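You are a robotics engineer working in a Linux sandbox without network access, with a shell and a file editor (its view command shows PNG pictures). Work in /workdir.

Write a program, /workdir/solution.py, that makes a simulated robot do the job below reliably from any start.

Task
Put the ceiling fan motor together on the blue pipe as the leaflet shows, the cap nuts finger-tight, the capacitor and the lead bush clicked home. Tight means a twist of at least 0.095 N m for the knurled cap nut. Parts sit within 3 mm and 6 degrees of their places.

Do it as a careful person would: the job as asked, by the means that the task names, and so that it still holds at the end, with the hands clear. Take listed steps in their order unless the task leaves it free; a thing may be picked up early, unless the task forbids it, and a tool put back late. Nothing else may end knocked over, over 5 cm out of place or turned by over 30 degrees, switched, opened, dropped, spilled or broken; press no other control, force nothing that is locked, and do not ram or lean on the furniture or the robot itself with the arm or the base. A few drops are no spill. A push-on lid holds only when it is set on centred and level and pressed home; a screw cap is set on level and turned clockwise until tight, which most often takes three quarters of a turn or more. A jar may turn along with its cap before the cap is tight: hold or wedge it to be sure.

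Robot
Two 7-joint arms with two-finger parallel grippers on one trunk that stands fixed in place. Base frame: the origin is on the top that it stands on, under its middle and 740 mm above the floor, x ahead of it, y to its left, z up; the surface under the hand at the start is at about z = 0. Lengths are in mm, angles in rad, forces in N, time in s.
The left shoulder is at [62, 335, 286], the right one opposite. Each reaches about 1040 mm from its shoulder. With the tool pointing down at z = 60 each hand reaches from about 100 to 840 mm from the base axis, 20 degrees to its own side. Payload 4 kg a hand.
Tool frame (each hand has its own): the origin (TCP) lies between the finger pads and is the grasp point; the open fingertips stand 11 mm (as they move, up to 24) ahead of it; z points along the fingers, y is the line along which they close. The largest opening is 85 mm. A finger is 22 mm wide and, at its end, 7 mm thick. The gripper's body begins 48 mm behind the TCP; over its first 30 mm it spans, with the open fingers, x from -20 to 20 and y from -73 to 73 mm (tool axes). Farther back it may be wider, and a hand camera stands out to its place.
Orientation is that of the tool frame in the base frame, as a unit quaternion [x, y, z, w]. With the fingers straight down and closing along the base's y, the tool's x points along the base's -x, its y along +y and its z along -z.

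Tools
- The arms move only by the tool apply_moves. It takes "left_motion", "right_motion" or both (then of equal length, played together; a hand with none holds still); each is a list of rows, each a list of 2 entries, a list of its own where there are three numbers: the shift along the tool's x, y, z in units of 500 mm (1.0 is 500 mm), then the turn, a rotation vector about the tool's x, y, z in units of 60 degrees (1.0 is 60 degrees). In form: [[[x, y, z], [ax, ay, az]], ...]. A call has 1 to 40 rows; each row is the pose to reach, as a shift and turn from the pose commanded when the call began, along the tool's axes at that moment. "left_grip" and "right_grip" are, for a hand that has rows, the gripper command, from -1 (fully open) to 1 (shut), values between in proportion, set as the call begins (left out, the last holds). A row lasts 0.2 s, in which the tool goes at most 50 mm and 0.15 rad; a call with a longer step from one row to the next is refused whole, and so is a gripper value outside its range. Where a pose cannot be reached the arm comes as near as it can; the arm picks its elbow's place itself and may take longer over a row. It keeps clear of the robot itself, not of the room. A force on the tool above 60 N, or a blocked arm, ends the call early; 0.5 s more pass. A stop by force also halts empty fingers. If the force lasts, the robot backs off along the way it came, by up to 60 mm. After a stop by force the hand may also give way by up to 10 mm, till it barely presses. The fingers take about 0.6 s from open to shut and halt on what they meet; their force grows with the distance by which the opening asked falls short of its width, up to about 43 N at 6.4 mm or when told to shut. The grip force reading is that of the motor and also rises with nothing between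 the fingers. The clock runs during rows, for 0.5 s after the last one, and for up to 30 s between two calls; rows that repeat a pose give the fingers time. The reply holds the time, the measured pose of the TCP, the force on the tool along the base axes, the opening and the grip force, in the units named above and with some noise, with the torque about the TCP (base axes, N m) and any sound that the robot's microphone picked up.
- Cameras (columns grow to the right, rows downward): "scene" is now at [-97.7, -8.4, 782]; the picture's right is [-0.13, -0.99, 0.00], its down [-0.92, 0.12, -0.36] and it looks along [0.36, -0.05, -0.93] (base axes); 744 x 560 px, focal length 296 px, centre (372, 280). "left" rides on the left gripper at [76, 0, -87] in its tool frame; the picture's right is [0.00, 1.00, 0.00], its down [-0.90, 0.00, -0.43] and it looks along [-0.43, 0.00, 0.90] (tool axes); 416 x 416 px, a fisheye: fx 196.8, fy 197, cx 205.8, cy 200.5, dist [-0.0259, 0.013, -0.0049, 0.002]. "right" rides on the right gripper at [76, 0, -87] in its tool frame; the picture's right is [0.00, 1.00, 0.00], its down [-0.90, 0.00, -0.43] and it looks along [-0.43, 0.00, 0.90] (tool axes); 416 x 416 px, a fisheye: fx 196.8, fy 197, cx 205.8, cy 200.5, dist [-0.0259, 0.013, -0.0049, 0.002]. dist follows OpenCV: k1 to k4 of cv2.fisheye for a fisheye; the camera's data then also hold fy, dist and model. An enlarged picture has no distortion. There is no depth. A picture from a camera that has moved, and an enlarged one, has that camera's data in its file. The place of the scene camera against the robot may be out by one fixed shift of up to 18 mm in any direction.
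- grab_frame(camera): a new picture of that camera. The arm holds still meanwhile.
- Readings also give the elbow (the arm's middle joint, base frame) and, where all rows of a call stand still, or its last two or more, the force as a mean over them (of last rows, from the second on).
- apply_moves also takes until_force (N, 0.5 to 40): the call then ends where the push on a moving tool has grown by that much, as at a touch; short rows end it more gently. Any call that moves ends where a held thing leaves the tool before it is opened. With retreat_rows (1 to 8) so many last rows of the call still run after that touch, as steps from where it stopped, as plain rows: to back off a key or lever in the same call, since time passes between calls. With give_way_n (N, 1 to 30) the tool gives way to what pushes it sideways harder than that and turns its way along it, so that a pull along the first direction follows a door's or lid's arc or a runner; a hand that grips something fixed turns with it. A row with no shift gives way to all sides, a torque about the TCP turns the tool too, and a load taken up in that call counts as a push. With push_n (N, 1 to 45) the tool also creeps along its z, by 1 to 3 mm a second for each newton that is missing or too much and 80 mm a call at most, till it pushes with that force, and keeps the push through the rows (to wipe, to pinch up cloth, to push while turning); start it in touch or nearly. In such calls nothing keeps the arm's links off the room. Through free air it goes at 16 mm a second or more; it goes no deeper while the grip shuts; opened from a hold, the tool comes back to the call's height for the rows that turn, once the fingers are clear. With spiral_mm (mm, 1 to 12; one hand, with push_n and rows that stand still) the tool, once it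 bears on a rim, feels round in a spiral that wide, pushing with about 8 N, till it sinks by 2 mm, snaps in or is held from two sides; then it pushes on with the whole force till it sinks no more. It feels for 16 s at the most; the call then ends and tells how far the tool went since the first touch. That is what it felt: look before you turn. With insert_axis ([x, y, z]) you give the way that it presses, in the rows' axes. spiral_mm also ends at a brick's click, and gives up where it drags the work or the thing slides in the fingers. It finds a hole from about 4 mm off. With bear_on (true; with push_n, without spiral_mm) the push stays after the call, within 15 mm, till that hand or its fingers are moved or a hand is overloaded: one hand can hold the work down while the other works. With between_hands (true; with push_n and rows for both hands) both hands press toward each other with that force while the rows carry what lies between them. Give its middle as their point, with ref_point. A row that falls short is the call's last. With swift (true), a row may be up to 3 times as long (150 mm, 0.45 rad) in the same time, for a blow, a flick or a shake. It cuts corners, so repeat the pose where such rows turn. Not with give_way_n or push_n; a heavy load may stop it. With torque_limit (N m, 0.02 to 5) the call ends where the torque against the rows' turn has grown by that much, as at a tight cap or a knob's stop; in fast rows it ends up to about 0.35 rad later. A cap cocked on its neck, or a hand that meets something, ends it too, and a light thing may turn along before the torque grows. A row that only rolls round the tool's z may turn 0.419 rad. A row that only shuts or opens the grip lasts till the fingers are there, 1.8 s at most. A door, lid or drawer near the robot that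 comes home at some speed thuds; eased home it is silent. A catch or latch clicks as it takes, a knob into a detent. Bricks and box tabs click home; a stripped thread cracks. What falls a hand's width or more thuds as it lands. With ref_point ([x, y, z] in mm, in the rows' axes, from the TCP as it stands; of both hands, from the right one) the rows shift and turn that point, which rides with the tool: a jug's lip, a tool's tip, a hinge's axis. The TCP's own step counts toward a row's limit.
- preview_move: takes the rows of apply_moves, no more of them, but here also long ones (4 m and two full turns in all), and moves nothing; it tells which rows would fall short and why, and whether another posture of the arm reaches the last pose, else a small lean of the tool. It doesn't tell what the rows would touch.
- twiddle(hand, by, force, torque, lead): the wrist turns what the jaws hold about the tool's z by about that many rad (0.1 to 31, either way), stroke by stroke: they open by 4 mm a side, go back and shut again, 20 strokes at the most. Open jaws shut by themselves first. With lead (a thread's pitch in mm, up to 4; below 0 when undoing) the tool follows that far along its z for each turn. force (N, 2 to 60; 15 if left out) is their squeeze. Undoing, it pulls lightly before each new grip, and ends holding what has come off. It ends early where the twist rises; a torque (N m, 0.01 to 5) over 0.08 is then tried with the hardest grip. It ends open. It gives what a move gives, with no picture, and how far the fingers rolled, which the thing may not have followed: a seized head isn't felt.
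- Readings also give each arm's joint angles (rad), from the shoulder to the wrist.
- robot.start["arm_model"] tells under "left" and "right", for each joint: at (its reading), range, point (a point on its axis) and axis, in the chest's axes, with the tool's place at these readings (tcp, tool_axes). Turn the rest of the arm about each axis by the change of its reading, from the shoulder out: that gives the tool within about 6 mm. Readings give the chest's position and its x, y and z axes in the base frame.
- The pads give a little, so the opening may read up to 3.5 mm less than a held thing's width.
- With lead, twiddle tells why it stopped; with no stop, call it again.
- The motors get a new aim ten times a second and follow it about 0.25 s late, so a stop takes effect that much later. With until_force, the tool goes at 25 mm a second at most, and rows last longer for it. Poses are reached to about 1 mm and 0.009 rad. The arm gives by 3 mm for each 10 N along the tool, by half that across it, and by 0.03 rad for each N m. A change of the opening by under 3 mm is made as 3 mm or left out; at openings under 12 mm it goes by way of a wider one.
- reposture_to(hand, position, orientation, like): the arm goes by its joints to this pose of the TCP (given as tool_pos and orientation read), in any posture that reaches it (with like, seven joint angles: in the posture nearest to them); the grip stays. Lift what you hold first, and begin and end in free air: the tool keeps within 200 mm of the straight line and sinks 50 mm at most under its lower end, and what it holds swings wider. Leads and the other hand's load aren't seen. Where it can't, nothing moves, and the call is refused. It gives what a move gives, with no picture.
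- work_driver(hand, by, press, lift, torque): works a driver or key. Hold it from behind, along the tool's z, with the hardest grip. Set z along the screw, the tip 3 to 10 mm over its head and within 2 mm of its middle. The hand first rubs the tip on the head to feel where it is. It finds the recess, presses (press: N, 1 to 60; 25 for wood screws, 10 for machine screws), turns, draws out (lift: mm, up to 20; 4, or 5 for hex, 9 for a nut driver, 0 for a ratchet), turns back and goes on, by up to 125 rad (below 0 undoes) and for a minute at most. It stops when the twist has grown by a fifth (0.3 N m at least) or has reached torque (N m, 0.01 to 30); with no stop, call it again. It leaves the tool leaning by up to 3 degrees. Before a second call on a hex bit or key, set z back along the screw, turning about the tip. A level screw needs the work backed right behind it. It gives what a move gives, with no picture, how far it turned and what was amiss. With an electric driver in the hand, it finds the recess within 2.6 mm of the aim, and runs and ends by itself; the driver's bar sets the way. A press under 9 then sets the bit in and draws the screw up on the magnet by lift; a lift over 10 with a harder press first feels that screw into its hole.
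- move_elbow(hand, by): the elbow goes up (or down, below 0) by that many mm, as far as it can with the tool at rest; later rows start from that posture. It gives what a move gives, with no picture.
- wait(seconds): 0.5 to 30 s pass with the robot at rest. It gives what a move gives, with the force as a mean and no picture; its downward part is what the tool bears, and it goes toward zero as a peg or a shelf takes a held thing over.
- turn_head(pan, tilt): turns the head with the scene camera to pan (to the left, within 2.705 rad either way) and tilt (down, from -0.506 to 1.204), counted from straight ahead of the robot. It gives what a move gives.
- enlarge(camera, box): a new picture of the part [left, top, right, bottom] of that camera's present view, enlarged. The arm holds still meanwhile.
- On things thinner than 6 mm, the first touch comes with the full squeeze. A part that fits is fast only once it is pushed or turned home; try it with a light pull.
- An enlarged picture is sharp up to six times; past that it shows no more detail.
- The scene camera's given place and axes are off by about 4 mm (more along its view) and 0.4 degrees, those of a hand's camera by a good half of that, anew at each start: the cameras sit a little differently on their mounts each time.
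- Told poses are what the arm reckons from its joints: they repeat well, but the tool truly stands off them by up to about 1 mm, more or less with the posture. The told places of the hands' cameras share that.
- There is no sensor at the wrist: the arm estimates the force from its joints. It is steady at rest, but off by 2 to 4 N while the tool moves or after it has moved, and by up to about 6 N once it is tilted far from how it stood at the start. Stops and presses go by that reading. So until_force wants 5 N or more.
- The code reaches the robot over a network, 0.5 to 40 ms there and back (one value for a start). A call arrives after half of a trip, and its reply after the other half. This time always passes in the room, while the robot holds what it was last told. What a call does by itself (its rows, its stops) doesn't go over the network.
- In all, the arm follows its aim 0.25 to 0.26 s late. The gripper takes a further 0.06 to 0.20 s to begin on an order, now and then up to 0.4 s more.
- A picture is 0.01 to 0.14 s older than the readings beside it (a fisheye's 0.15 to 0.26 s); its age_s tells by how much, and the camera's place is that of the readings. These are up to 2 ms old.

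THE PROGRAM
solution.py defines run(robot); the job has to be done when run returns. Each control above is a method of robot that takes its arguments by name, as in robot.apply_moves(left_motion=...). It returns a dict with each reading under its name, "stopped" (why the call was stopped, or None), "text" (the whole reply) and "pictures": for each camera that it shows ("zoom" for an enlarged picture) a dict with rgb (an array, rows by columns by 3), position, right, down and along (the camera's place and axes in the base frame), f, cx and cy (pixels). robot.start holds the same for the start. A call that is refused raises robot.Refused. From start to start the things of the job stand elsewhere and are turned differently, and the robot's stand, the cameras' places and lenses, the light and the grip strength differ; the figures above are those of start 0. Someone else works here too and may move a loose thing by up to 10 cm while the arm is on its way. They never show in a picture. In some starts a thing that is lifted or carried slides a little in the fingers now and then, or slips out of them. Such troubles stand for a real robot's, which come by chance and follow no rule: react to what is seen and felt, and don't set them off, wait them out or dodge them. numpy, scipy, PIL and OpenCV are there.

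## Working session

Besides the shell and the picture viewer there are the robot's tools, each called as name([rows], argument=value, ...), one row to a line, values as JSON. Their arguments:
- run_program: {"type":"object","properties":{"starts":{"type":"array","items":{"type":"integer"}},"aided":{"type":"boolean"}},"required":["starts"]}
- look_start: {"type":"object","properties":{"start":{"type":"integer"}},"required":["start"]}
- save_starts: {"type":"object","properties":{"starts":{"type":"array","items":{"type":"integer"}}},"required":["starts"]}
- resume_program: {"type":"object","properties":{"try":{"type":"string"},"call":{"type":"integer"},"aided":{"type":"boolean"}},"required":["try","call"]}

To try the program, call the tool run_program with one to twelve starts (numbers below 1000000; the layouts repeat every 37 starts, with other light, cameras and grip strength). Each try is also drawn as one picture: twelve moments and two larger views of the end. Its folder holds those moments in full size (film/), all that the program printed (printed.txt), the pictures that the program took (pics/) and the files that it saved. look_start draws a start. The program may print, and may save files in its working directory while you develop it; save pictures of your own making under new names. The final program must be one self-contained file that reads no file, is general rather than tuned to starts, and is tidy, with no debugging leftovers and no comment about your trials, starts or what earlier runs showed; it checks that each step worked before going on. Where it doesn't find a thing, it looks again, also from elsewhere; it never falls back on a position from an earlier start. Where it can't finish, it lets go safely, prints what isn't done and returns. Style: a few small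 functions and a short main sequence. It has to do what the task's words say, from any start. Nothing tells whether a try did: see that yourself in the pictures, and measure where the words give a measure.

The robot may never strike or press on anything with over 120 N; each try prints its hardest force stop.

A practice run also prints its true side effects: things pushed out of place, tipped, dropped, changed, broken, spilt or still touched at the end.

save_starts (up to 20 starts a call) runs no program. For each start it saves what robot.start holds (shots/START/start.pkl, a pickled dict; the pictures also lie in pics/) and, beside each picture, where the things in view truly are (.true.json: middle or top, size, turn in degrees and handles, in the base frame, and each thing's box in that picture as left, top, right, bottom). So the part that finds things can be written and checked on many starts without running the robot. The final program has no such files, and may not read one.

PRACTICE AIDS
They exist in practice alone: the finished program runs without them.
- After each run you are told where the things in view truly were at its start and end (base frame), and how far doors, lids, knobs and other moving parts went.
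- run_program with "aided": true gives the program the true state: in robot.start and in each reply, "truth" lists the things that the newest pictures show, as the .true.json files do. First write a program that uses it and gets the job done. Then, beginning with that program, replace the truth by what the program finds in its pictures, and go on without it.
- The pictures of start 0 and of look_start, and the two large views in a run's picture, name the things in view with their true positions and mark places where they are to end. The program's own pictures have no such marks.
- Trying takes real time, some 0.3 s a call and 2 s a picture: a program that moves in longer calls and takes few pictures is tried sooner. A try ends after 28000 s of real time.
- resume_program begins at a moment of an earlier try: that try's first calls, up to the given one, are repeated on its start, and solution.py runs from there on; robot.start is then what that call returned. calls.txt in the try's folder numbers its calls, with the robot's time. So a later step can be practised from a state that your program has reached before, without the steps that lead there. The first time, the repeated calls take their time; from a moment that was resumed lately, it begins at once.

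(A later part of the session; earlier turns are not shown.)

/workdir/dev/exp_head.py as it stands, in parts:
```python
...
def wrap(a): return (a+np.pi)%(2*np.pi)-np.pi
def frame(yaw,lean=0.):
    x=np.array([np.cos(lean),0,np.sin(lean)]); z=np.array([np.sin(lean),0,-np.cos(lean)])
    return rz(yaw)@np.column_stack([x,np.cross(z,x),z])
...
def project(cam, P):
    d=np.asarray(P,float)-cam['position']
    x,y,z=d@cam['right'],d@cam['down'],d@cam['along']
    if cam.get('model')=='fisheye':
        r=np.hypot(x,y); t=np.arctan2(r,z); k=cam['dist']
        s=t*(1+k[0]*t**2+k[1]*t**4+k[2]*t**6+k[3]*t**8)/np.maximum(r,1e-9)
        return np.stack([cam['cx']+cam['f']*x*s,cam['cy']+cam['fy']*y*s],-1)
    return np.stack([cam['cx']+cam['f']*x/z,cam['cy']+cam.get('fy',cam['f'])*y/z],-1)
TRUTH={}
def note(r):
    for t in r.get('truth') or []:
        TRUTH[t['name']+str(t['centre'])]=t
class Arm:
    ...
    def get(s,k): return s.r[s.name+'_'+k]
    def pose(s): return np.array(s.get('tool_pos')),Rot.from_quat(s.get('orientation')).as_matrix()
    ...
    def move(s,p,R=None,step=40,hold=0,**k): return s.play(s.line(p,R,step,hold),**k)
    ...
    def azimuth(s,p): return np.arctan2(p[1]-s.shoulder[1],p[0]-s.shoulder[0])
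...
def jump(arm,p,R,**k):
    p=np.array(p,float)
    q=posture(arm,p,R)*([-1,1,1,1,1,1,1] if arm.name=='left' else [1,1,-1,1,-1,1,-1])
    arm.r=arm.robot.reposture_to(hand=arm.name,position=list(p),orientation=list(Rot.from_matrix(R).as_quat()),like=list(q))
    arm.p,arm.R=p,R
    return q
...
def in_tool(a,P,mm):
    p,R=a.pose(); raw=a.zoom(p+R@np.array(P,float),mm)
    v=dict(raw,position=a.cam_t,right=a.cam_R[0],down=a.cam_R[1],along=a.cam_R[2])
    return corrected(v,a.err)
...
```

View /tmp/m.png

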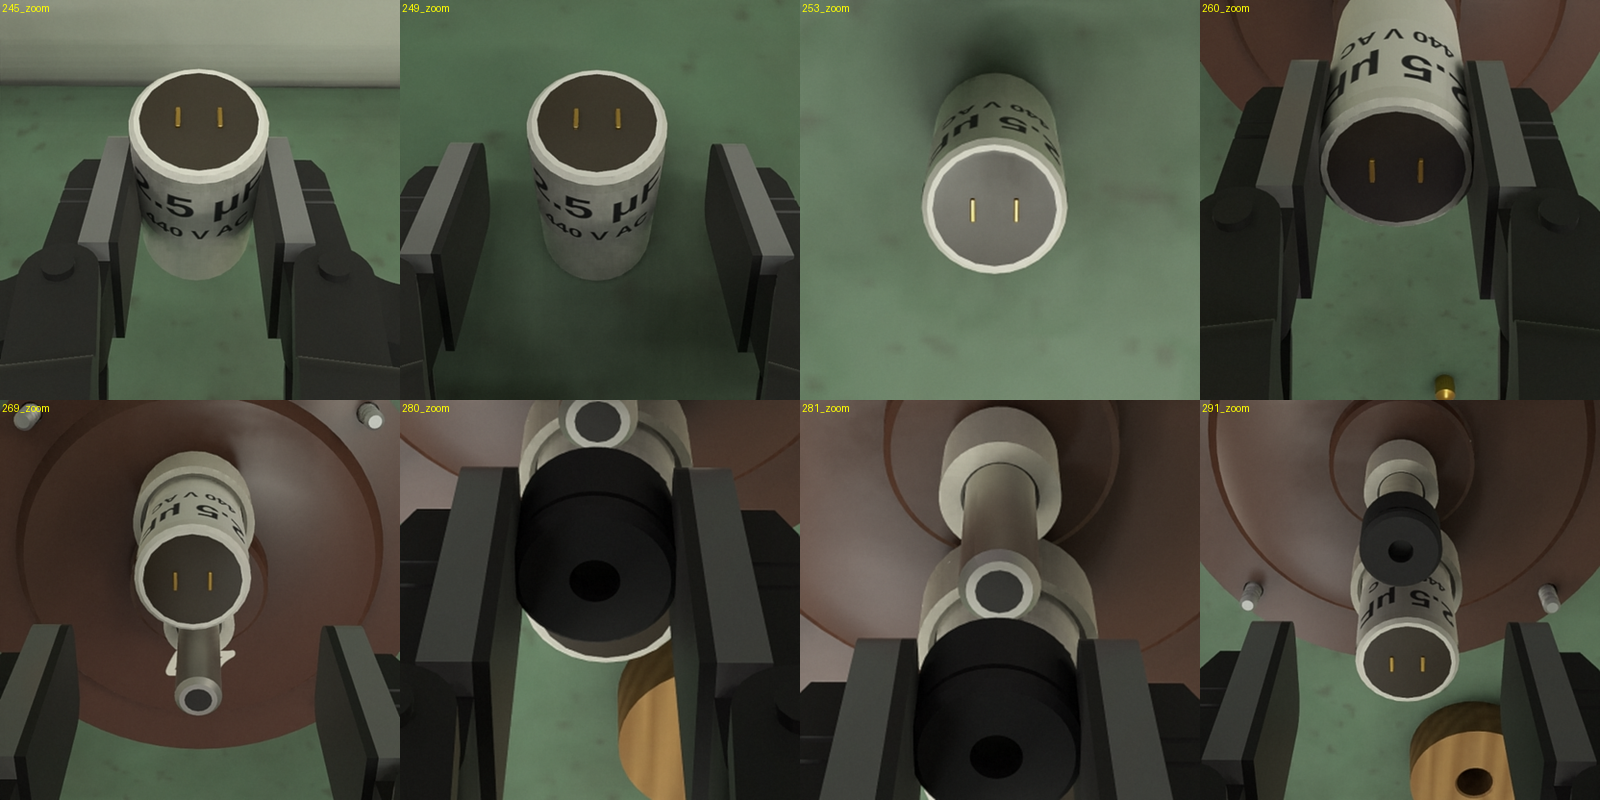

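```bash
cd /workdir && grep -n -B3 twiddle runs/010_start18/calls.txt | head -8; python3 - <<'E'
head=open('dev/exp_head.py').read()
run='''
def say(a,tag): print(tag,a.pose()[0],'F',a.get('ft_force'),'T',a.get('ft_torque'),'gap',a.get('finger_gap'),a.get('gripper_force'),'q',np.round(a.get('joint angles'),2),a.r['time'],a.r['text'].split('head pan')[1].split('\\n')[1:])
def roll(a,by,dz,gap,step=0.41,**k):
    n=int(np.ceil(abs(by)/step))
    rows=[[[0,0,0],[0,0,0]],[[0,0,dz/500],[0,0,0]]]+[[[0,0,dz/500],[0,0,by*(i+1)/n*3/np.pi]] for i in range(n)]
    a.r=a.robot.apply_moves(right_motion=rows,right_grip=1-gap/42.5,**k); a.p,a.R=a.pose()
def twist(a): return wrap(np.arctan2(a.R[1,0],a.R[0,0])-a.azimuth(a.p))
def run(robot):
    import time; t0=time.time()
    r=robot.wait(seconds=0.5); r=dict(r,pictures={**robot.grab_frame(camera='right')['pictures']}); robot.start=r
    a=Arm(robot,'right'); say(a,'begin'); total=0
    for i in range(10):
        t=twist(a); roll(a,t+2.7,0.7 if i else 1.2,0,torque_limit=0.12); total+=t-twist(a); say(a,'turn %.1f'%total)
        stopped=a.r['stopped']
        if i in(0,3): in_tool(a,[0,0,20],20)
        if stopped:
            for j in range(2):
                t=twist(a); roll(a,min(0.8,t+2.9),0,0,step=0.06,torque_limit=0.15); total+=t-twist(a); say(a,'slow %.2f'%total)
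                a.r=robot.wait(seconds=0.6); say(a,'wait')
            if total>30: break
        roll(a,twist(a)-2.7,0,20); say(a,'back')
    print(time.time()-t0); in_tool(a,[0,0,20],20)
    roll(a,twist(a)-1.5,0,20); say(a,'back')
    a.r=robot.twiddle(hand='right',by=3,force=15,torque=0.15,lead=0.8); a.p,a.R=a.pose(); say(a,'twiddle'); print(time.time()-t0)
    a.move(a.p+[0,0,50],gap=30); in_tool(a,[0,0,70],20)
'''
open('solution.py','w').write(head+run)
E
```

```text
205-205 334.9 s apply_moves
206-206 336.1 s apply_moves
207-207 336.2 s enlarge
208:208 398.2 s twiddle
209:209 467.9 s twiddle
210:210 515.1 s twiddle
--
249-249 562.9 s apply_moves
```

resume_program(try="010_start18", call=207)

```text
start 18: the program ran to its end; ended at 453 s after 38 calls; force stops 0; side effects: none; picture: runs/014_start18/film.png
truly, at the start (base frame, mm): black-sealed bearing middle [394.0, -361.0, 5.0], turned -167.0 degrees; rewound fan stator middle [303.0, -295.0, 59.0], turned -53.0 degrees; brass spacer middle [280.0, -15.0, 5.0], turned 147.0 degrees; blue-sealed bearing middle [495.0, -131.0, 6.0], turned 177.0 degrees; brown top cover middle [440.0, 299.0, 12.0], turned 175.0 degrees; red fibre washer middle [250.0, 395.0, 17.0], turned -101.0 degrees; red fibre washer middle [242.0, 356.0, 17.0], turned -101.0 degrees; red fibre washer middle [235.0, 316.0, 17.0], turned -101.0 degrees; red fibre washer middle [227.0, 277.0, 17.0], turned -101.0 degrees; capacitor clip middle [402.0, -273.0, 8.0], turned -11.0 degrees; knurled cap nut middle [202.0, 218.0, 8.0], turned 76.0 degrees; knurled cap nut middle [254.0, 58.0, 8.0], turned 62.0 degrees; knurled cap nut middle [210.0, 91.0, 8.0], turned 80.0 degrees; knurled cap nut middle [350.0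, 437.0, 8.0], turned 145.0 degrees; white running capacitor middle [145.0, -31.0, 14.0], turned -111.0 degrees; black lead bush middle [519.0, 100.0, 7.0], turned -7.0 degrees
truly, at the end (base frame, mm): rewound fan stator middle [384.0, 95.0, 104.0], turned -2.0 degrees; brown top cover middle [384.0, 95.0, 95.0], turned 180.0 degrees; red fibre washer middle [331.0, 41.0, 88.0], turned -46.0 degrees; capacitor clip middle [402.0, -273.0, 8.0], turned -11.0 degrees; knurled cap nut middle [331.0, 41.0, 97.0], turned 105.0 degrees; knurled cap nut middle [210.0, 91.0, 8.0], turned 80.0 degrees; knurled cap nut middle [350.0, 437.0, 8.0], turned 145.0 degrees; white running capacitor middle [145.0, -31.0, 14.0], turned -111.0 degrees; black lead bush middle [519.0, 100.0, 7.0], turned -7.0 degrees; studded rotor housing middle [384.0, 94.0, 68.0], turned -90.0 degrees; stator rest middle [425.0, -105.0, 13.0], turned -90.0 degrees; motor leaflet middle [665.0, 59.0, 133.0], turned -86.0 degrees; washer rest middle [239.0, 336.0, 8.0], turned -101.0 degrees
22  1.88] 400.5 []
turn 25.0 [331.3  40.8 119.3] F [-3.7, 1.4, -1.9] T [0.07, -0.6, 0.19] gap 12.7 30.7 q [ 0.45  0.72 -0.78  1.72  0.6   0.96  1.5 ] 402.5 ['stopped in row 5 (right hand): the torque grew by the amount asked; the commanded pose is now the measured one']
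slow 25.80 [331.3  40.7 119.1] F [-2.3, 0.6, -1.2] T [0.14, -0.33, 0.07] gap 12.7 31.1 q [ 0.56  0.65 -0.57  1.72  0.44  0.9   0.84] 406.3 []
wait [331.2  40.7 119.1] F [-2.7, 0.7, -1.1] T [0.07, -0.45, 0.1] gap 12.7 30.1 q [ 0.56  0.65 -0.57  1.73  0.44  0.9   0.84] 407.4 []
slow 26.60 [331.3  40.6 119. ] F [-1.7, -0.8, 1.1] T [0.2, -0.27, 0.0] gap 12.7 30.8 q [ 0.69  0.61 -0.36  1.73  0.26  0.86  0.2 ] 411.6 []
wait [331.3  40.6 119. ] F [-2.2, -1.1, 1.4] T [0.15, -0.3, 0.0] gap 12.7 30.7 q [ 0.69  0.6  -0.36  1.73  0.26  0.86  0.2 ] 412.7 []
back [331.4  40.9 119.3] F [-1.5, -0.5, -1.4] T [0.21, -0.21, 0.16] gap 20.1 0.0 q [ 0.23  1.11 -1.44  1.71  1.12  1.39  1.77] 415.8 []
turn 32.0 [330.9  41.  118.5] F [-2.1, -1.5, -0.8] T [0.03, -0.44, 0.07] gap 12.7 30.7 q [ 1.67  0.94  1.33  1.77 -0.97  1.26 -1.85] 421.0 []
back [331.6  40.7 119. ] F [-1.5, -0.5, -0.9] T [0.23, -0.21, 0.04] gap 20.1 0.1 q [ 0.27  0.95 -1.22  1.71  0.95  1.2   1.9 ] 426.4 []
turn 34.1 [331.   40.8 118.2] F [-2.7, 0.2, -2.0] T [0.2, -0.3, -0.07] gap 12.7 30.7 q [ 0.9   0.57 -0.05  1.74  0.03  0.83  0.59] 430.5 ['stopped in row 9 (right hand): the torque grew by the amount asked; the commanded pose is now the measured one']
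slow 34.46 [331.   40.7 118.1] F [-0.5, -0.9, 1.3] T [0.24, -0.2, 0.08] gap 12.7 31.1 q [ 0.96  0.57  0.04  1.74 -0.04  0.83  0.29] 433.8 ['stopped in row 9 (right hand): the torque grew by the amount asked; the commanded pose is now the measured one']
wait [331.   40.7 118.1] F [-1.2, -0.1, 0.7] T [0.28, -0.25, 0.11] gap 12.7 30.9 q [ 0.96  0.57  0.04  1.74 -0.04  0.83  0.29] 435.0 []
slow 35.25 [331.   40.7 117.9] F [-2.5, 0.5, 0.3] T [-0.02, -0.29, 0.07] gap 12.7 30.4 q [ 1.09  0.57  0.24  1.75 -0.18  0.84 -0.37] 438.7 []
wait [331.   40.7 117.9] F [-2.1, 1.1, -1.0] T [0.0, -0.27, 0.07] gap 12.7 30.6 q [ 1.09  0.57  0.24  1.75 -0.18  0.84 -0.37] 439.9 []
351.5928213596344
back [331.2  40.6 118.7] F [-3.0, 0.1, -2.3] T [0.1, -0.52, 0.04] gap 20.1 0.1 q [ 0.26  0.94 -1.21  1.72  0.94  1.18  0.7 ] 442.7 []
twiddle [330.8  40.7 117.5] F [-1.7, 2.2, -1.6] T [-0.26, -0.23, 0.09] gap 21.7 0.0 q [ 0.86  0.58 -0.1   1.74  0.07  0.83 -1.56] 451.9 ['fingers rolled: 3.002', 'strokes: 2']
390.4404308795929
```

```bash
cd /workdir; cut -c1-250 runs/014_start18/printed.txt | head -24
```

```text
begin [331.5  41.2 123.9] F [-4.1, -1.0, 0.5] T [0.44, -0.69, -0.02] gap 13.3 30.5 q [ 0.93  0.56 -0.01  1.73  0.    0.85  1.41] 338.3 []
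turn 1.1 [331.3  40.4 122. ] F [-1.0, -0.5, 0.6] T [0.03, -0.22, 0.05] gap 12.7 31.0 q [ 1.15  0.57  0.31  1.74 -0.22  0.86  0.52] 341.0 ['stopped in row 6 (right hand): the torque grew by the amount asked; the commanded pose is now the measured one'
slow 1.89 [330.8  41.  122.2] F [-4.0, 0.1, -0.1] T [0.23, -0.19, 0.01] gap 12.4 30.8 q [ 1.28  0.6   0.52  1.75 -0.37  0.9  -0.13] 344.8 []
wait [330.8  41.  122.2] F [-4.1, 0.1, 0.3] T [0.22, -0.17, 0.01] gap 12.4 31.2 q [ 1.28  0.6   0.52  1.74 -0.37  0.9  -0.13] 346.0 []
slow 2.69 [330.8  41.9 122. ] F [-5.6, 1.0, -1.3] T [0.44, -0.36, 0.11] gap 12.4 31.0 q [ 1.42  0.65  0.74  1.75 -0.53  0.95 -0.8 ] 351.7 []
wait [330.8  41.9 122. ] F [-5.6, 1.0, -1.4] T [0.43, -0.35, 0.11] gap 12.4 31.1 q [ 1.42  0.65  0.74  1.75 -0.53  0.95 -0.8 ] 352.8 []
back [332.   39.9 122.4] F [-0.9, 1.1, -1.5] T [-0.15, -0.2, 0.05] gap 20.1 0.0 q [ 0.25  0.96 -1.26  1.71  0.98  1.23  1.88] 357.0 []
turn 8.1 [331.3  40.2 121.7] F [-0.5, -1.3, -1.1] T [0.14, -0.04, 0.1] gap 12.4 31.2 q [ 1.64  0.86  1.23  1.77 -0.88  1.18 -1.92] 362.6 []
back [331.6  40.4 121.3] F [-2.0, 0.2, -0.7] T [0.06, -0.27, 0.12] gap 20.1 0.1 q [ 0.28  0.92 -1.18  1.71  0.92  1.18  1.92] 368.1 []
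turn 13.5 [331.2  40.7 120.5] F [-1.1, -0.5, -0.2] T [0.24, -0.2, -0.03] gap 12.4 30.1 q [ 1.68  0.94  1.33  1.77 -0.97  1.26 -1.84] 373.5 []
back [332.2  41.  121.5] F [-0.7, -1.6, -1.8] T [0.42, -0.13, 0.11] gap 20.1 0.1 q [ 0.27  0.94 -1.21  1.71  0.94  1.2   1.9 ] 378.8 []
turn 18.9 [331.4  40.7 120.4] F [-1.6, 0.9, -0.7] T [0.09, -0.18, -0.02] gap 12.7 30.8 q [ 1.64  0.86  1.22  1.76 -0.88  1.18 -1.92] 384.4 []
back [331.3  40.5 120.4] F [-2.1, -2.0, -1.0] T [0.43, -0.4, 0.08] gap 20.1 0.1 q [ 0.26  0.96 -1.24  1.71  0.97  1.22  1.88] 389.9 []
turn 24.3 [331.4  40.5 119.3] F [0.6, 0.1, -1.9] T [0.15, 0.11, -0.04] gap 12.7 31.3 q [ 1.67  0.93  1.32  1.77 -0.96  1.25 -1.84] 395.2 []
back [331.8  40.5 119.9] F [-0.6, -0.4, -0.4] T [0.16, -0.13, -0.03] gap 20.1 0.1 q [ 0.26  0.96 -1.25  1.71  0.97  1.22  1.88] 400.5 []
turn 25.0 [331.3  40.8 119.3] F [-3.7, 1.4, -1.9] T [0.07, -0.6, 0.19] gap 12.7 30.7 q [ 0.45  0.72 -0.78  1.72  0.6   0.96  1.5 ] 402.5 ['stopped in row 5 (right hand): the torque grew by the amount asked; the commanded pose is now the measured one'
slow 25.80 [331.3  40.7 119.1] F [-2.3, 0.6, -1.2] T [0.14, -0.33, 0.07] gap 12.7 31.1 q [ 0.56  0.65 -0.57  1.72  0.44  0.9   0.84] 406.3 []
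wait [331.2  40.7 119.1] F [-2.7, 0.7, -1.1] T [0.07, -0.45, 0.1] gap 12.7 30.1 q [ 0.56  0.65 -0.57  1.73  0.44  0.9   0.84] 407.4 []
slow 26.60 [331.3  40.6 119. ] F [-1.7, -0.8, 1.1] T [0.2, -0.27, 0.0] gap 12.7 30.8 q [ 0.69  0.61 -0.36  1.73  0.26  0.86  0.2 ] 411.6 []
wait [331.3  40.6 119. ] F [-2.2, -1.1, 1.4] T [0.15, -0.3, 0.0] gap 12.7 30.7 q [ 0.69  0.6  -0.36  1.73  0.26  0.86  0.2 ] 412.7 []
back [331.4  40.9 119.3] F [-1.5, -0.5, -1.4] T [0.21, -0.21, 0.16] gap 20.1 0.0 q [ 0.23  1.11 -1.44  1.71  1.12  1.39  1.77] 415.8 []
turn 32.0 [330.9  41.  118.5] F [-2.1, -1.5, -0.8] T [0.03, -0.44, 0.07] gap 12.7 30.7 q [ 1.67  0.94  1.33  1.77 -0.97  1.26 -1.85] 421.0 []
back [331.6  40.7 119. ] F [-1.5, -0.5, -0.9] T [0.23, -0.21, 0.04] gap 20.1 0.1 q [ 0.27  0.95 -1.22  1.71  0.95  1.2   1.9 ] 426.4 []
turn 34.1 [331.   40.8 118.2] F [-2.7, 0.2, -2.0] T [0.2, -0.3, -0.07] gap 12.7 30.7 q [ 0.9   0.57 -0.05  1.74  0.03  0.83  0.59] 430.5 ['stopped in row 9 (right hand): the torque grew by the amount asked; the commanded pose is now the measured one'
```

```bash
cd /workdir && sed -n '/^def run/,$p' runs/006_start2/solution.py | head -30; python3 - <<'E'
head=open('dev/exp_head.py').read()
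run='''
def run(robot):
    import time; t0=time.time()
    L,R=Arm(robot,'left'),Arm(robot,'right')
    for a in(L,R):
        sg=np.sign(a.shoulder[1]); jump(a,[330,330*sg,300],frame(0)); jump(a,[550,330*sg,620],frame(0,1.3))
    robot.turn_head(pan=0,tilt=1.204); t1=time.time()
    r=robot.grab_frame(camera='scene'); note(r); cam=r['pictures']['scene']; tiles=[]
    for x in(100,560):
        for y in(-440,40,520):
            uv=project(cam,[[x+i*250,y+j*255,0] for i in(-1,1) for j in(-1,1)])
            r=robot.enlarge(camera='scene',box=[float(u) for u in(*np.maximum(uv.min(0),0),*np.minimum(uv.max(0),[744,560]))]); note(r); tiles.append(r['pictures']['zoom'])
    pickle.dump(dict(cam=cam,tiles=tiles,truth=list(TRUTH.values())),open('data.pkl','wb'))
    print(round(t0%10000),round(t1-t0),round(time.time()-t0))
'''
open('solution.py','w').write(head+run)
E
(for i in $(seq 1 8); do sleep 20; top -b -n1 | head -14; done > /tmp/top.txt 2>&1 &)
```

```text
def run(robot):
    t0=time.time()
    note(robot.start)
    L,R=Arm(robot,'left'),Arm(robot,'right')
    for a,sg in((L,1),(R,-1)):
        a.log('start')
        a.swing([240,340*sg,330],frame(sg*-1.2),hold=2); a.log('park')
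    note(robot.turn_head(pan=0,tilt=1.204))
    r=robot.grab_frame(camera='scene'); note(r); cam=r['pictures']['scene']
    pics={'scene':cam,'tiles':[],'left':[],'right':[]}
    for x in(130,500):
        for y in(370,0,-370):
            c=np.array([[x+dx,y+dy,0] for dx in(-200,200) for dy in(-200,200)])
            uv=project(cam,c); box=[*np.maximum(uv.min(0),0),*np.minimum(uv.max(0),[744,560])]
            r=robot.enlarge(camera='scene',box=[float(v) for v in box]); note(r); pics['tiles'].append(r['pictures']['zoom'])
    for a in(L,R): note(robot.grab_frame(camera=a.name))
    H=[t for t in TRUTH.values() if 'housing' in t['name']]
    print('time',time.time()-t0)
    if H:
      H=np.array(H[0]['centre'][:2]+[85.])
      for a,sg in((L,1),(R,-1)):
        az=a.azimuth(H)
        for tw in(-2.356,-0.785,0.785,2.356):
            a.swing(H+[0,0,130],frame(az+tw*sg),hold=3); a.log('cal')
            pics[a.name].append(a.zoom(H,95))
        a.swing(H+[0,0,70]-rz(az+0.785*sg)@[50,0,0],frame(az+0.785*sg),hold=3); a.log('cal'); pics[a.name].append(a.zoom(H,95))
        a.swing(H+[0,0,90]+rz(az)@[60,0,0],frame(az,-0.5),hold=3); a.log('cal'); pics[a.name].append(a.zoom(H,95))
        a.swing(H+[0,0,130],frame(az))
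        a.swing([240,340*sg,330],frame(sg*-1.2)); a.log('park')
    print('time',time.time()-t0)
```

run_program(starts=[0,1,3,4,5,6,7,9,12,13,16,17], aided=true)

```text
start 0: the program ran to its end; ended at 26 s after 16 calls; force stops 0; side effects: none; picture: runs/015_start0/film.png
truly, at the start (base frame, mm): black-sealed bearing middle [115.0, -56.0, 5.0], turned -91.0 degrees; rewound fan stator middle [302.0, -177.0, 62.0], turned -136.0 degrees; brass spacer middle [323.0, -408.0, 5.0], turned 39.0 degrees; blue-sealed bearing middle [323.0, -303.0, 6.0], turned 82.0 degrees; brown top cover middle [396.0, 238.0, 12.0], turned -87.0 degrees; red fibre washer middle [189.0, 195.0, 17.0], turned -111.0 degrees; red fibre washer middle [175.0, 157.0, 17.0], turned -111.0 degrees; red fibre washer middle [161.0, 120.0, 17.0], turned -111.0 degrees; red fibre washer middle [146.0, 83.0, 17.0], turned -111.0 degrees; capacitor clip middle [221.0, -53.0, 8.0], turned 3.0 degrees; knurled cap nut middle [148.0, 417.0, 8.0], turned -70.0 degrees; knurled cap nut middle [207.0, 24.0, 8.0], turned 130.0 degrees; knurled cap nut middle [210.0, -107.0, 8.0], turned 166.0 degrees; white running capacitor middle [439.0, -162.0, 14.0], turned 95.0 degrees; black lead bush middle [445.0, -212.0, 7.0], turned -7.0 degrees; motor leaflet middle [581.0, -81.0, 133.0], turned -89.0 degrees
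truly, at the end (base frame, mm): black-sealed bearing middle [115.0, -56.0, 5.0], turned -91.0 degrees; rewound fan stator middle [302.0, -177.0, 62.0], turned -136.0 degrees; brass spacer middle [323.0, -408.0, 5.0], turned 39.0 degrees; blue-sealed bearing middle [323.0, -303.0, 6.0], turned 82.0 degrees; brown top cover middle [396.0, 238.0, 12.0], turned -87.0 degrees; red fibre washer middle [189.0, 195.0, 17.0], turned -111.0 degrees; red fibre washer middle [175.0, 157.0, 17.0], turned -111.0 degrees; red fibre washer middle [161.0, 120.0, 17.0], turned -111.0 degrees; red fibre washer middle [146.0, 83.0, 17.0], turned -111.0 degrees; capacitor clip middle [221.0, -53.0, 8.0], turned 3.0 degrees; knurled cap nut middle [148.0, 417.0, 8.0], turned -70.0 degrees; knurled cap nut middle [207.0, 24.0, 8.0], turned 130.0 degrees; knurled cap nut middle [210.0, -107.0, 8.0], turned 166.0 degrees; white running capacitor middle [439.0, -162.0, 14.0], turned 95.0 degrees; black lead bush middle [445.0, -212.0, 7.0], turned -7.0 degrees
3406 29 38

start 1: the program ran to its end; ended at 26 s after 16 calls; force stops 0; side effects: none; picture: runs/015_start1/film.png
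truly, at the start (base frame, mm): black-sealed bearing middle [523.0, -357.0, 5.0], turned -133.0 degrees; rewound fan stator middle [364.0, -159.0, 59.0], turned -2.0 degrees; brass spacer middle [196.0, -40.0, 5.0], turned 164.0 degrees; blue-sealed bearing middle [274.0, 98.0, 6.0], turned 101.0 degrees; brown top cover middle [443.0, 362.0, 12.0], turned -99.0 degrees; red fibre washer middle [300.0, 386.0, 17.0], turned -89.0 degrees; red fibre washer middle [301.0, 346.0, 17.0], turned -89.0 degrees; red fibre washer middle [302.0, 306.0, 17.0], turned -89.0 degrees; red fibre washer middle [302.0, 266.0, 17.0], turned -89.0 degrees; capacitor clip middle [153.0, -120.0, 8.0], turned 15.0 degrees; knurled cap nut middle [242.0, 432.0, 8.0], turned -150.0 degrees; knurled cap nut middle [199.0, 133.0, 8.0], turned -29.0 degrees; knurled cap nut middle [350.0, -4.0, 8.0], turned -102.0 degrees; knurled cap nut middle [224.0, 34.0, 8.0], turned 3.0 degrees; white running capacitor middle [526.0, -98.0, 14.0], turned -22.0 degrees; black lead bush middle [502.0, -31.0, 7.0], turned -88.0 degrees
truly, at the end (base frame, mm): black-sealed bearing middle [523.0, -357.0, 5.0], turned -133.0 degrees; rewound fan stator middle [364.0, -159.0, 59.0], turned -2.0 degrees; brass spacer middle [196.0, -40.0, 5.0], turned 164.0 degrees; blue-sealed bearing middle [274.0, 98.0, 6.0], turned 101.0 degrees; brown top cover middle [443.0, 362.0, 12.0], turned -99.0 degrees; red fibre washer middle [300.0, 386.0, 17.0], turned -89.0 degrees; red fibre washer middle [301.0, 346.0, 17.0], turned -89.0 degrees; red fibre washer middle [302.0, 306.0, 17.0], turned -89.0 degrees; red fibre washer middle [302.0, 266.0, 17.0], turned -89.0 degrees; capacitor clip middle [153.0, -120.0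, 8.0], turned 15.0 degrees; knurled cap nut middle [242.0, 432.0, 8.0], turned -150.0 degrees; knurled cap nut middle [199.0, 133.0, 8.0], turned -29.0 degrees; knurled cap nut middle [350.0, -4.0, 8.0], turned -102.0 degrees; knurled cap nut middle [224.0, 34.0, 8.0], turned 3.0 degrees; white running capacitor middle [526.0, -98.0, 14.0], turned -22.0 degrees; black lead bush middle [502.0, -31.0, 7.0], turned -88.0 degrees
3431 29 37

start 3: the program ran to its end; ended at 26 s after 16 calls; force stops 0; side effects: none; picture: runs/015_start3/film.png
truly, at the start (base frame, mm): black-sealed bearing middle [436.0, -275.0, 5.0], turned 68.0 degrees; rewound fan stator middle [230.0, -294.0, 59.0], turned -148.0 degrees; brass spacer middle [531.0, -316.0, 5.0], turned 150.0 degrees; blue-sealed bearing middle [238.0, 76.0, 6.0], turned 94.0 degrees; brown top cover middle [448.0, 196.0, 12.0], turned -97.0 degrees; red fibre washer middle [228.0, 292.0, 17.0], turned -68.0 degrees; red fibre washer middle [243.0, 254.0, 17.0], turned -68.0 degrees; red fibre washer middle [258.0, 217.0, 17.0], turned -68.0 degrees; red fibre washer middle [273.0, 180.0, 17.0], turned -68.0 degrees; capacitor clip middle [330.0, -146.0, 8.0], turned -76.0 degrees; knurled cap nut middle [300.0, 100.0, 8.0], turned 37.0 degrees; knurled cap nut middle [456.0, 340.0, 8.0], turned -177.0 degrees; knurled cap nut middle [132.0, 275.0, 8.0], turned 38.0 degrees; knurled cap nut middle [273.0, -31.0, 8.0], turned 100.0 degrees; white running capacitor middle [391.0, -363.0, 14.0], turned -113.0 degrees; black lead bush middle [205.0, -85.0, 7.0], turned -8.0 degrees
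truly, at the end (base frame, mm): black-sealed bearing middle [436.0, -275.0, 5.0], turned 68.0 degrees; rewound fan stator middle [230.0, -294.0, 59.0], turned -148.0 degrees; brass spacer middle [531.0, -316.0, 5.0], turned 150.0 degrees; blue-sealed bearing middle [238.0, 76.0, 6.0], turned 94.0 degrees; brown top cover middle [448.0, 196.0, 12.0], turned -97.0 degrees; red fibre washer middle [228.0, 292.0, 17.0], turned -68.0 degrees; red fibre washer middle [243.0, 254.0, 17.0], turned -68.0 degrees; red fibre washer middle [258.0, 217.0, 17.0], turned -68.0 degrees; red fibre washer middle [273.0, 180.0, 17.0], turned -68.0 degrees; capacitor clip middle [330.0, -146.0, 8.0], turned -76.0 degrees; knurled cap nut middle [300.0, 100.0, 8.0], turned 37.0 degrees; knurled cap nut middle [456.0, 340.0, 8.0], turned -177.0 degrees; knurled cap nut middle [132.0, 275.0, 8.0], turned 38.0 degrees; knurled cap nut middle [273.0, -31.0, 8.0], turned 100.0 degrees; white running capacitor middle [391.0, -363.0, 14.0], turned -113.0 degrees; black lead bush middle [205.0, -85.0, 7.0], turned -8.0 degrees
3405 28 37

start 4: the program ran to its end; ended at 27 s after 16 calls; force stops 0; side effects: none; picture: runs/015_start4/film.png
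truly, at the start (base frame, mm): black-sealed bearing middle [234.0, -118.0, 5.0], turned -98.0 degrees; rewound fan stator middle [194.0, 88.0, 59.0], turned -112.0 degrees; brass spacer middle [422.0, -230.0, 5.0], turned -35.0 degrees; blue-sealed bearing middle [552.0, -274.0, 6.0], turned 98.0 degrees; brown top cover middle [444.0, 270.0, 12.0], turned 101.0 degrees; capacitor clip middle [224.0, -229.0, 8.0], turned -159.0 degrees; knurled cap nut middle [244.0, 392.0, 8.0], turned 0.0 degrees; knurled cap nut middle [148.0, -39.0, 8.0], turned 77.0 degrees; knurled cap nut middle [191.0, 224.0, 8.0], turned 84.0 degrees; white running capacitor middle [523.0, 3.0, 14.0], turned 123.0 degrees; black lead bush middle [520.0, 73.0, 7.0], turned 173.0 degrees; studded rotor housing middle [385.0, 45.0, 68.0], turned -90.0 degrees; stator rest middle [425.0, -155.0, 13.0], turned -90.0 degrees; washer rest middle [252.0, 282.0, 8.0], turned -101.0 degrees
truly, at the end (base frame, mm): black-sealed bearing middle [234.0, -118.0, 5.0], turned -98.0 degrees; rewound fan stator middle [194.0, 88.0, 59.0], turned -112.0 degrees; brass spacer middle [422.0, -230.0, 5.0], turned -35.0 degrees; blue-sealed bearing middle [552.0, -274.0, 6.0], turned 98.0 degrees; brown top cover middle [444.0, 270.0, 12.0], turned 101.0 degrees; capacitor clip middle [224.0, -229.0, 8.0], turned -159.0 degrees; knurled cap nut middle [244.0, 392.0, 8.0], turned 0.0 degrees; knurled cap nut middle [148.0, -39.0, 8.0], turned 77.0 degrees; knurled cap nut middle [191.0, 224.0, 8.0], turned 84.0 degrees; knurled cap nut middle [483.0, 116.0, 8.0], turned -144.0 degrees; white running capacitor middle [523.0, 3.0, 14.0], turned 123.0 degrees; black lead bush middle [520.0, 73.0, 7.0],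 turned 173.0 degrees
3435 29 37

start 5: the program ran to its end; ended at 27 s after 16 calls; force stops 0; side effects: none; picture: runs/015_start5/film.png
truly, at the start (base frame, mm): rewound fan stator middle [248.0, -60.0, 59.0], turned 60.0 degrees; brass spacer middle [454.0, -107.0, 5.0], turned -83.0 degrees; blue-sealed bearing middle [410.0, 55.0, 6.0], turned -95.0 degrees; brown top cover middle [391.0, 358.0, 12.0], turned -85.0 degrees; red fibre washer middle [220.0, 435.0, 17.0], turned -81.0 degrees; red fibre washer middle [226.0, 395.0, 17.0], turned -81.0 degrees; red fibre washer middle [232.0, 356.0, 17.0], turned -81.0 degrees; red fibre washer middle [239.0, 316.0, 17.0], turned -81.0 degrees; capacitor clip middle [366.0, -170.0, 8.0], turned -64.0 degrees; knurled cap nut middle [199.0, 246.0, 8.0], turned 158.0 degrees; knurled cap nut middle [349.0, 486.0, 8.0], turned -79.0 degrees; knurled cap nut middle [51.0, 213.0, 8.0], turned -105.0 degrees; knurled cap nut middle [243.0, 43.0, 8.0], turned 87.0 degrees; white running capacitor middle [117.0, 45.0, 14.0], turned 96.0 degrees; black lead bush middle [166.0, -150.0, 7.0], turned -29.0 degrees; stator rest middle [355.0, -81.0, 13.0], turned -86.0 degrees
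truly, at the end (base frame, mm): rewound fan stator middle [248.0, -60.0, 59.0], turned 60.0 degrees; brass spacer middle [454.0, -107.0, 5.0], turned -83.0 degrees; blue-sealed bearing middle [410.0, 55.0, 6.0], turned -95.0 degrees; brown top cover middle [391.0, 358.0, 12.0], turned -85.0 degrees; red fibre washer middle [220.0, 435.0, 17.0], turned -81.0 degrees; red fibre washer middle [226.0, 395.0, 17.0], turned -81.0 degrees; red fibre washer middle [232.0, 356.0, 17.0], turned -81.0 degrees; red fibre washer middle [239.0, 316.0, 17.0], turned -81.0 degrees; capacitor clip middle [366.0, -170.0, 8.0], turned -64.0 degrees; knurled cap nut middle [199.0, 246.0, 8.0], turned 158.0 degrees; knurled cap nut middle [349.0, 486.0, 8.0], turned -79.0 degrees; knurled cap nut middle [51.0, 213.0, 8.0], turned -105.0 degrees; white running capacitor middle [117.0, 45.0, 14.0], turned 96.0 degrees; black lead bush middle [166.0, -150.0, 7.0], turned -29.0 degrees
3404 29 38

start 6: the program ran to its end; ended at 26 s after 16 calls; force stops 0; side effects: none; picture: runs/015_start6/film.png
truly, at the start (base frame, mm): black-sealed bearing middle [190.0, -225.0, 5.0], turned 15.0 degrees; rewound fan stator middle [192.0, -329.0, 59.0], turned 160.0 degrees; brass spacer middle [213.0, -462.0, 5.0], turned -157.0 degrees; blue-sealed bearing middle [90.0, -39.0, 6.0], turned 73.0 degrees; brown top cover middle [484.0, 265.0, 12.0], turned 95.0 degrees; red fibre washer middle [186.0, 177.0, 17.0], turned -104.0 degrees; red fibre washer middle [177.0, 138.0, 17.0], turned -104.0 degrees; red fibre washer middle [167.0, 99.0, 17.0], turned -104.0 degrees; red fibre washer middle [157.0, 61.0, 17.0], turned -104.0 degrees; capacitor clip middle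 [420.0, -361.0, 8.0], turned -178.0 degrees; knurled cap nut middle [280.0, -175.0, 8.0], turned 132.0 degrees; knurled cap nut middle [243.0, -99.0, 8.0], turned -178.0 degrees; knurled cap nut middle [225.0, 230.0, 8.0], turned 115.0 degrees; knurled cap nut middle [220.0, -56.0, 8.0], turned 70.0 degrees; white running capacitor middle [473.0, -133.0, 14.0], turned -122.0 degrees; black lead bush middle [180.0, -122.0, 7.0], turned 168.0 degrees
truly, at the end (base frame, mm): black-sealed bearing middle [190.0, -225.0, 5.0], turned 15.0 degrees; rewound fan stator middle [192.0, -329.0, 59.0], turned 160.0 degrees; brass spacer middle [213.0, -462.0, 5.0], turned -157.0 degrees; blue-sealed bearing middle [90.0, -39.0, 6.0], turned 73.0 degrees; brown top cover middle [484.0, 265.0, 12.0], turned 95.0 degrees; red fibre washer middle [186.0, 177.0, 17.0], turned -104.0 degrees; red fibre washer middle [177.0, 138.0, 17.0], turned -104.0 degrees; red fibre washer middle [167.0, 99.0, 17.0], turned -104.0 degrees; red fibre washer middle [157.0, 61.0, 17.0], turned -104.0 degrees; capacitor clip middle [420.0, -361.0, 8.0], turned -178.0 degrees; knurled cap nut middle [280.0, -175.0, 8.0], turned 132.0 degrees; knurled cap nut middle [225.0, 230.0, 8.0], turned 115.0 degrees; knurled cap nut middle [220.0, -56.0, 8.0], turned 70.0 degrees; white running capacitor middle [473.0, -133.0, 14.0], turned -122.0 degrees; black lead bush middle [180.0, -122.0, 7.0], turned 168.0 degrees
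3436 31 38

start 7: the program ran to its end; ended at 26 s after 16 calls; force stops 0; side effects: none; picture: runs/015_start7/film.png
truly, at the start (base frame, mm): black-sealed bearing middle [499.0, -5.0, 5.0], turned -71.0 degrees; rewound fan stator middle [300.0, -204.0, 59.0], turned -160.0 degrees; brass spacer middle [430.0, -234.0, 5.0], turned -94.0 degrees; blue-sealed bearing middle [436.0, -371.0, 6.0], turned -2.0 degrees; brown top cover middle [470.0, 342.0, 12.0], turned -6.0 degrees; red fibre washer middle [284.0, 409.0, 17.0], turned -105.0 degrees; red fibre washer middle [274.0, 371.0, 17.0], turned -105.0 degrees; red fibre washer middle [264.0, 332.0, 17.0], turned -105.0 degrees; red fibre washer middle [253.0, 293.0, 17.0], turned -105.0 degrees; capacitor clip middle [600.0, -222.0, 8.0], turned -149.0 degrees; knurled cap nut middle [285.0, 79.0, 8.0], turned -130.0 degrees; knurled cap nut middle [159.0, 353.0, 8.0], turned 148.0 degrees; knurled cap nut middle [261.0, -36.0, 8.0], turned 54.0 degrees; knurled cap nut middle [310.0, 198.0, 8.0], turned -25.0 degrees; white running capacitor middle [522.0, -193.0, 14.0], turned 87.0 degrees; black lead bush middle [71.0, 196.0, 7.0], turned -85.0 degrees
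truly, at the end (base frame, mm): black-sealed bearing middle [499.0, -5.0, 5.0], turned -71.0 degrees; rewound fan stator middle [300.0, -204.0, 59.0], turned -160.0 degrees; brass spacer middle [430.0, -234.0, 5.0], turned -94.0 degrees; blue-sealed bearing middle [436.0, -371.0, 6.0], turned -2.0 degrees; brown top cover middle [470.0, 342.0, 12.0], turned -6.0 degrees; red fibre washer middle [284.0, 409.0, 17.0], turned -105.0 degrees; red fibre washer middle [274.0, 371.0, 17.0], turned -105.0 degrees; red fibre washer middle [264.0, 332.0, 17.0], turned -105.0 degrees; red fibre washer middle [253.0, 293.0, 17.0], turned -105.0 degrees; capacitor clip middle [600.0, -222.0, 8.0], turned -149.0 degrees; knurled cap nut middle [285.0, 79.0, 8.0], turned -130.0 degrees; knurled cap nut middle [159.0, 353.0, 8.0], turned 148.0 degrees; knurled cap nut middle [261.0, -36.0, 8.0], turned 54.0 degrees; knurled cap nut middle [310.0, 198.0, 8.0], turned -25.0 degrees; white running capacitor middle [522.0, -193.0, 14.0], turned 87.0 degrees; black lead bush middle [71.0, 196.0, 7.0], turned -85.0 degrees
3373 28 39

start 9: the program ran to its end; ended at 26 s after 16 calls; force stops 0; side effects: none; picture: runs/015_start9/film.png
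truly, at the start (base frame, mm): black-sealed bearing middle [531.0, 94.0, 5.0], turned -133.0 degrees; rewound fan stator middle [484.0, -75.0, 64.0], turned -20.0 degrees; blue-sealed bearing middle [336.0, -197.0, 6.0], turned -15.0 degrees; brown top cover middle [442.0, 387.0, 12.0], turned -89.0 degrees; red fibre washer middle [275.0, 362.0, 17.0], turned -75.0 degrees; red fibre washer middle [286.0, 323.0, 17.0], turned -75.0 degrees; red fibre washer middle [297.0, 285.0, 17.0], turned -75.0 degrees; red fibre washer middle [307.0, 246.0, 17.0], turned -75.0 degrees; capacitor clip middle [205.0, -74.0, 8.0], turned 94.0 degrees; knurled cap nut middle [240.0, 442.0, 8.0], turned 127.0 degrees; knurled cap nut middle [247.0, 120.0, 8.0], turned 90.0 degrees; knurled cap nut middle [194.0, 247.0, 8.0], turned -54.0 degrees; white running capacitor middle [124.0, -23.0, 14.0], turned 53.0 degrees; black lead bush middle [326.0, 4.0, 7.0], turned 34.0 degrees; studded rotor housing middle [385.0, 95.0, 68.0], turned -90.0 degrees; stator rest middle [423.0, -92.0, 13.0], turned -82.0 degrees
truly, at the end (base frame, mm): black-sealed bearing middle [531.0, 94.0, 5.0], turned -133.0 degrees; rewound fan stator middle [484.0, -75.0, 64.0], turned -20.0 degrees; blue-sealed bearing middle [336.0, -197.0, 6.0], turned -15.0 degrees; brown top cover middle [442.0, 387.0, 12.0], turned -89.0 degrees; red fibre washer middle [275.0, 362.0, 17.0], turned -75.0 degrees; red fibre washer middle [286.0, 323.0, 17.0], turned -75.0 degrees; red fibre washer middle [297.0, 285.0, 17.0], turned -75.0 degrees; red fibre washer middle [307.0, 246.0, 17.0], turned -75.0 degrees; capacitor clip middle [205.0, -74.0, 8.0], turned 94.0 degrees; knurled cap nut middle [240.0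, 442.0, 8.0], turned 127.0 degrees; knurled cap nut middle [247.0, 120.0, 8.0], turned 90.0 degrees; knurled cap nut middle [194.0, 247.0, 8.0], turned -54.0 degrees; white running capacitor middle [124.0, -23.0, 14.0], turned 53.0 degrees; black lead bush middle [326.0, 4.0, 7.0], turned 34.0 degrees
3374 29 42

start 12: the program ran to its end; ended at 26 s after 16 calls; force stops 0; side effects: none; picture: runs/015_start12/film.png
truly, at the start (base frame, mm): black-sealed bearing middle [377.0, -234.0, 5.0], turned -17.0 degrees; rewound fan stator middle [202.0, 124.0, 59.0], turned 70.0 degrees; brass spacer middle [428.0, -268.0, 5.0], turned -116.0 degrees; blue-sealed bearing middle [501.0, -158.0, 6.0], turned 176.0 degrees; brown top cover middle [463.0, 288.0, 12.0], turned -92.0 degrees; red fibre washer middle [194.0, 364.0, 17.0], turned -72.0 degrees; red fibre washer middle [206.0, 326.0, 17.0], turned -72.0 degrees; red fibre washer middle [219.0, 288.0, 17.0], turned -72.0 degrees; red fibre washer middle [231.0, 249.0, 17.0], turned -72.0 degrees; capacitor clip middle [321.0, -94.0, 8.0], turned -86.0 degrees; knurled cap nut middle [345.0, 377.0, 8.0], turned -168.0 degrees; knurled cap nut middle [298.0, 430.0, 8.0], turned -134.0 degrees; white running capacitor middle [644.0, -190.0, 14.0], turned 1.0 degrees; black lead bush middle [221.0, -27.0, 7.0], turned 89.0 degrees; studded rotor housing middle [385.0, 95.0, 68.0], turned -90.0 degrees; stator rest middle [425.0, -105.0, 13.0], turned -90.0 degrees
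truly, at the end (base frame, mm): black-sealed bearing middle [377.0, -234.0, 5.0], turned -17.0 degrees; rewound fan stator middle [202.0, 124.0, 59.0], turned 70.0 degrees; brass spacer middle [428.0, -268.0, 5.0], turned -116.0 degrees; blue-sealed bearing middle [501.0, -158.0, 6.0], turned 176.0 degrees; brown top cover middle [463.0, 288.0, 12.0], turned -92.0 degrees; red fibre washer middle [194.0, 364.0, 17.0], turned -72.0 degrees; red fibre washer middle [206.0, 326.0, 17.0], turned -72.0 degrees; capacitor clip middle [321.0, -94.0, 8.0], turned -86.0 degrees; knurled cap nut middle [345.0, 377.0, 8.0], turned -168.0 degrees; knurled cap nut middle [298.0, 430.0, 8.0], turned -134.0 degrees; knurled cap nut middle [297.0, 139.0, 8.0], turned -121.0 degrees; white running capacitor middle [644.0, -190.0, 14.0], turned 1.0 degrees; black lead bush middle [221.0, -27.0, 7.0], turned 89.0 degrees
3406 28 37

start 13: the program ran to its end; ended at 27 s after 16 calls; force stops 0; side effects: none; picture: runs/015_start13/film.png
truly, at the start (base frame, mm): black-sealed bearing middle [227.0, -29.0, 5.0], turned -156.0 degrees; rewound fan stator middle [186.0, -146.0, 59.0], turned -147.0 degrees; brass spacer middle [356.0, -182.0, 5.0], turned 20.0 degrees; blue-sealed bearing middle [156.0, 18.0, 6.0], turned -3.0 degrees; brown top cover middle [342.0, 289.0, 12.0], turned -95.0 degrees; red fibre washer middle [172.0, 407.0, 17.0], turned -80.0 degrees; red fibre washer middle [179.0, 368.0, 17.0], turned -80.0 degrees; red fibre washer middle [187.0, 328.0, 17.0], turned -80.0 degrees; red fibre washer middle [194.0, 289.0, 17.0], turned -80.0 degrees; capacitor clip middle [474.0, -242.0, 8.0], turned -167.0 degrees; knurled cap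 nut middle [112.0, 390.0, 8.0], turned 34.0 degrees; knurled cap nut middle [333.0, 455.0, 8.0], turned -168.0 degrees; knurled cap nut middle [183.0, 87.0, 8.0], turned 49.0 degrees; knurled cap nut middle [-50.0, 382.0, 8.0], turned -101.0 degrees; white running capacitor middle [248.0, -270.0, 14.0], turned -164.0 degrees; black lead bush middle [51.0, -249.0, 7.0], turned -120.0 degrees
truly, at the end (base frame, mm): black-sealed bearing middle [227.0, -29.0, 5.0], turned -156.0 degrees; rewound fan stator middle [186.0, -146.0, 59.0], turned -147.0 degrees; brass spacer middle [356.0, -182.0, 5.0], turned 20.0 degrees; blue-sealed bearing middle [156.0, 18.0, 6.0], turned -3.0 degrees; brown top cover middle [342.0, 289.0, 12.0], turned -95.0 degrees; red fibre washer middle [172.0, 407.0, 17.0], turned -80.0 degrees; red fibre washer middle [179.0, 368.0, 17.0], turned -80.0 degrees; red fibre washer middle [187.0, 328.0, 17.0], turned -80.0 degrees; red fibre washer middle [194.0, 289.0, 17.0], turned -80.0 degrees; capacitor clip middle [474.0, -242.0, 8.0], turned -167.0 degrees; knurled cap nut middle [112.0, 390.0, 8.0], turned 34.0 degrees; knurled cap nut middle [333.0, 455.0, 8.0], turned -168.0 degrees; knurled cap nut middle [-50.0, 382.0, 8.0], turned -101.0 degrees; white running capacitor middle [248.0, -270.0, 14.0], turned -164.0 degrees; black lead bush middle [51.0, -249.0, 7.0], turned -120.0 degrees
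3373 29 40

start 16: the program ran to its end; ended at 26 s after 16 calls; force stops 0; side effects: none; picture: runs/015_start16/film.png
truly, at the start (base frame, mm): black-sealed bearing middle [282.0, -161.0, 5.0], turned -159.0 degrees; rewound fan stator middle [288.0, 145.0, 59.0], turned 132.0 degrees; brass spacer middle [475.0, 8.0, 5.0], turned 167.0 degrees; blue-sealed bearing middle [417.0, -55.0, 6.0], turned 156.0 degrees; brown top cover middle [774.0, -103.0, 12.0], turned 169.0 degrees; capacitor clip middle [561.0, -154.0, 8.0], turned 0.0 degrees; white running capacitor middle [144.0, -64.0, 14.0], turned 164.0 degrees; black lead bush middle [512.0, 143.0, 7.0], turned 29.0 degrees; motor leaflet middle [545.0, -329.0, 133.0], turned 180.0 degrees; studded rotor housing middle [545.0, -35.0, 68.0], turned -180.0 degrees; stator rest middle [345.0, -75.0, 13.0], turned 180.0 degrees
truly, at the end (base frame, mm): black-sealed bearing middle [282.0, -161.0, 5.0], turned -159.0 degrees; rewound fan stator middle [288.0, 145.0, 59.0], turned 132.0 degrees; brass spacer middle [475.0, 8.0, 5.0], turned 167.0 degrees; blue-sealed bearing middle [417.0, -55.0, 6.0], turned 156.0 degrees; brown top cover middle [774.0, -103.0, 12.0], turned 169.0 degrees; capacitor clip middle [561.0, -154.0, 8.0], turned 0.0 degrees; white running capacitor middle [144.0, -64.0, 14.0], turned 164.0 degrees; black lead bush middle [512.0, 143.0, 7.0], turned 29.0 degrees
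3373 29 40

start 17: the program ran to its end; ended at 27 s after 16 calls; force stops 0; side effects: none; picture: runs/015_start17/film.png
truly, at the start (base frame, mm): black-sealed bearing middle [226.0, 173.0, 5.0], turned -86.0 degrees; rewound fan stator middle [149.0, -159.0, 59.0], turned -59.0 degrees; brass spacer middle [447.0, 13.0, 5.0], turned -123.0 degrees; blue-sealed bearing middle [488.0, -157.0, 6.0], turned -64.0 degrees; brown top cover middle [413.0, 298.0, 12.0], turned 169.0 degrees; red fibre washer middle [231.0, 368.0, 17.0], turned -80.0 degrees; red fibre washer middle [238.0, 328.0, 17.0], turned -80.0 degrees; red fibre washer middle [245.0, 289.0, 17.0], turned -80.0 degrees; red fibre washer middle [251.0, 249.0, 17.0], turned -80.0 degrees; capacitor clip middle [342.0, -293.0, 8.0], turned -19.0 degrees; knurled cap nut middle [185.0, 444.0, 8.0], turned 13.0 degrees; knurled cap nut middle [98.0, 515.0, 8.0], turned -129.0 degrees; knurled cap nut middle [150.0, 105.0, 8.0], turned -166.0 degrees; knurled cap nut middle [199.0, 531.0, 8.0], turned 33.0 degrees; white running capacitor middle [277.0, -131.0, 14.0], turned 83.0 degrees; black lead bush middle [359.0, -188.0, 7.0], turned -46.0 degrees
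truly, at the end (base frame, mm): black-sealed bearing middle [226.0, 173.0, 5.0], turned -86.0 degrees; rewound fan stator middle [149.0, -159.0, 59.0], turned -59.0 degrees; brass spacer middle [447.0, 13.0, 5.0], turned -123.0 degrees; blue-sealed bearing middle [488.0, -157.0, 6.0], turned -64.0 degrees; brown top cover middle [413.0, 298.0, 12.0], turned 169.0 degrees; red fibre washer middle [231.0, 368.0, 17.0], turned -80.0 degrees; red fibre washer middle [238.0, 328.0, 17.0], turned -80.0 degrees; red fibre washer middle [245.0, 289.0, 17.0], turned -80.0 degrees; red fibre washer middle [251.0, 249.0, 17.0], turned -80.0 degrees; capacitor clip middle [342.0, -293.0, 8.0], turned -19.0 degrees; knurled cap nut middle [185.0, 444.0, 8.0], turned 13.0 degrees; knurled cap nut middle [98.0, 515.0, 8.0], turned -129.0 degrees; knurled cap nut middle [150.0, 105.0, 8.0], turned -166.0 degrees; knurled cap nut middle [199.0, 531.0, 8.0], turned 33.0 degrees; white running capacitor middle [277.0, -131.0, 14.0], turned 83.0 degrees; black lead bush middle [359.0, -188.0, 7.0], turned -46.0 degrees
3431 29 37
```

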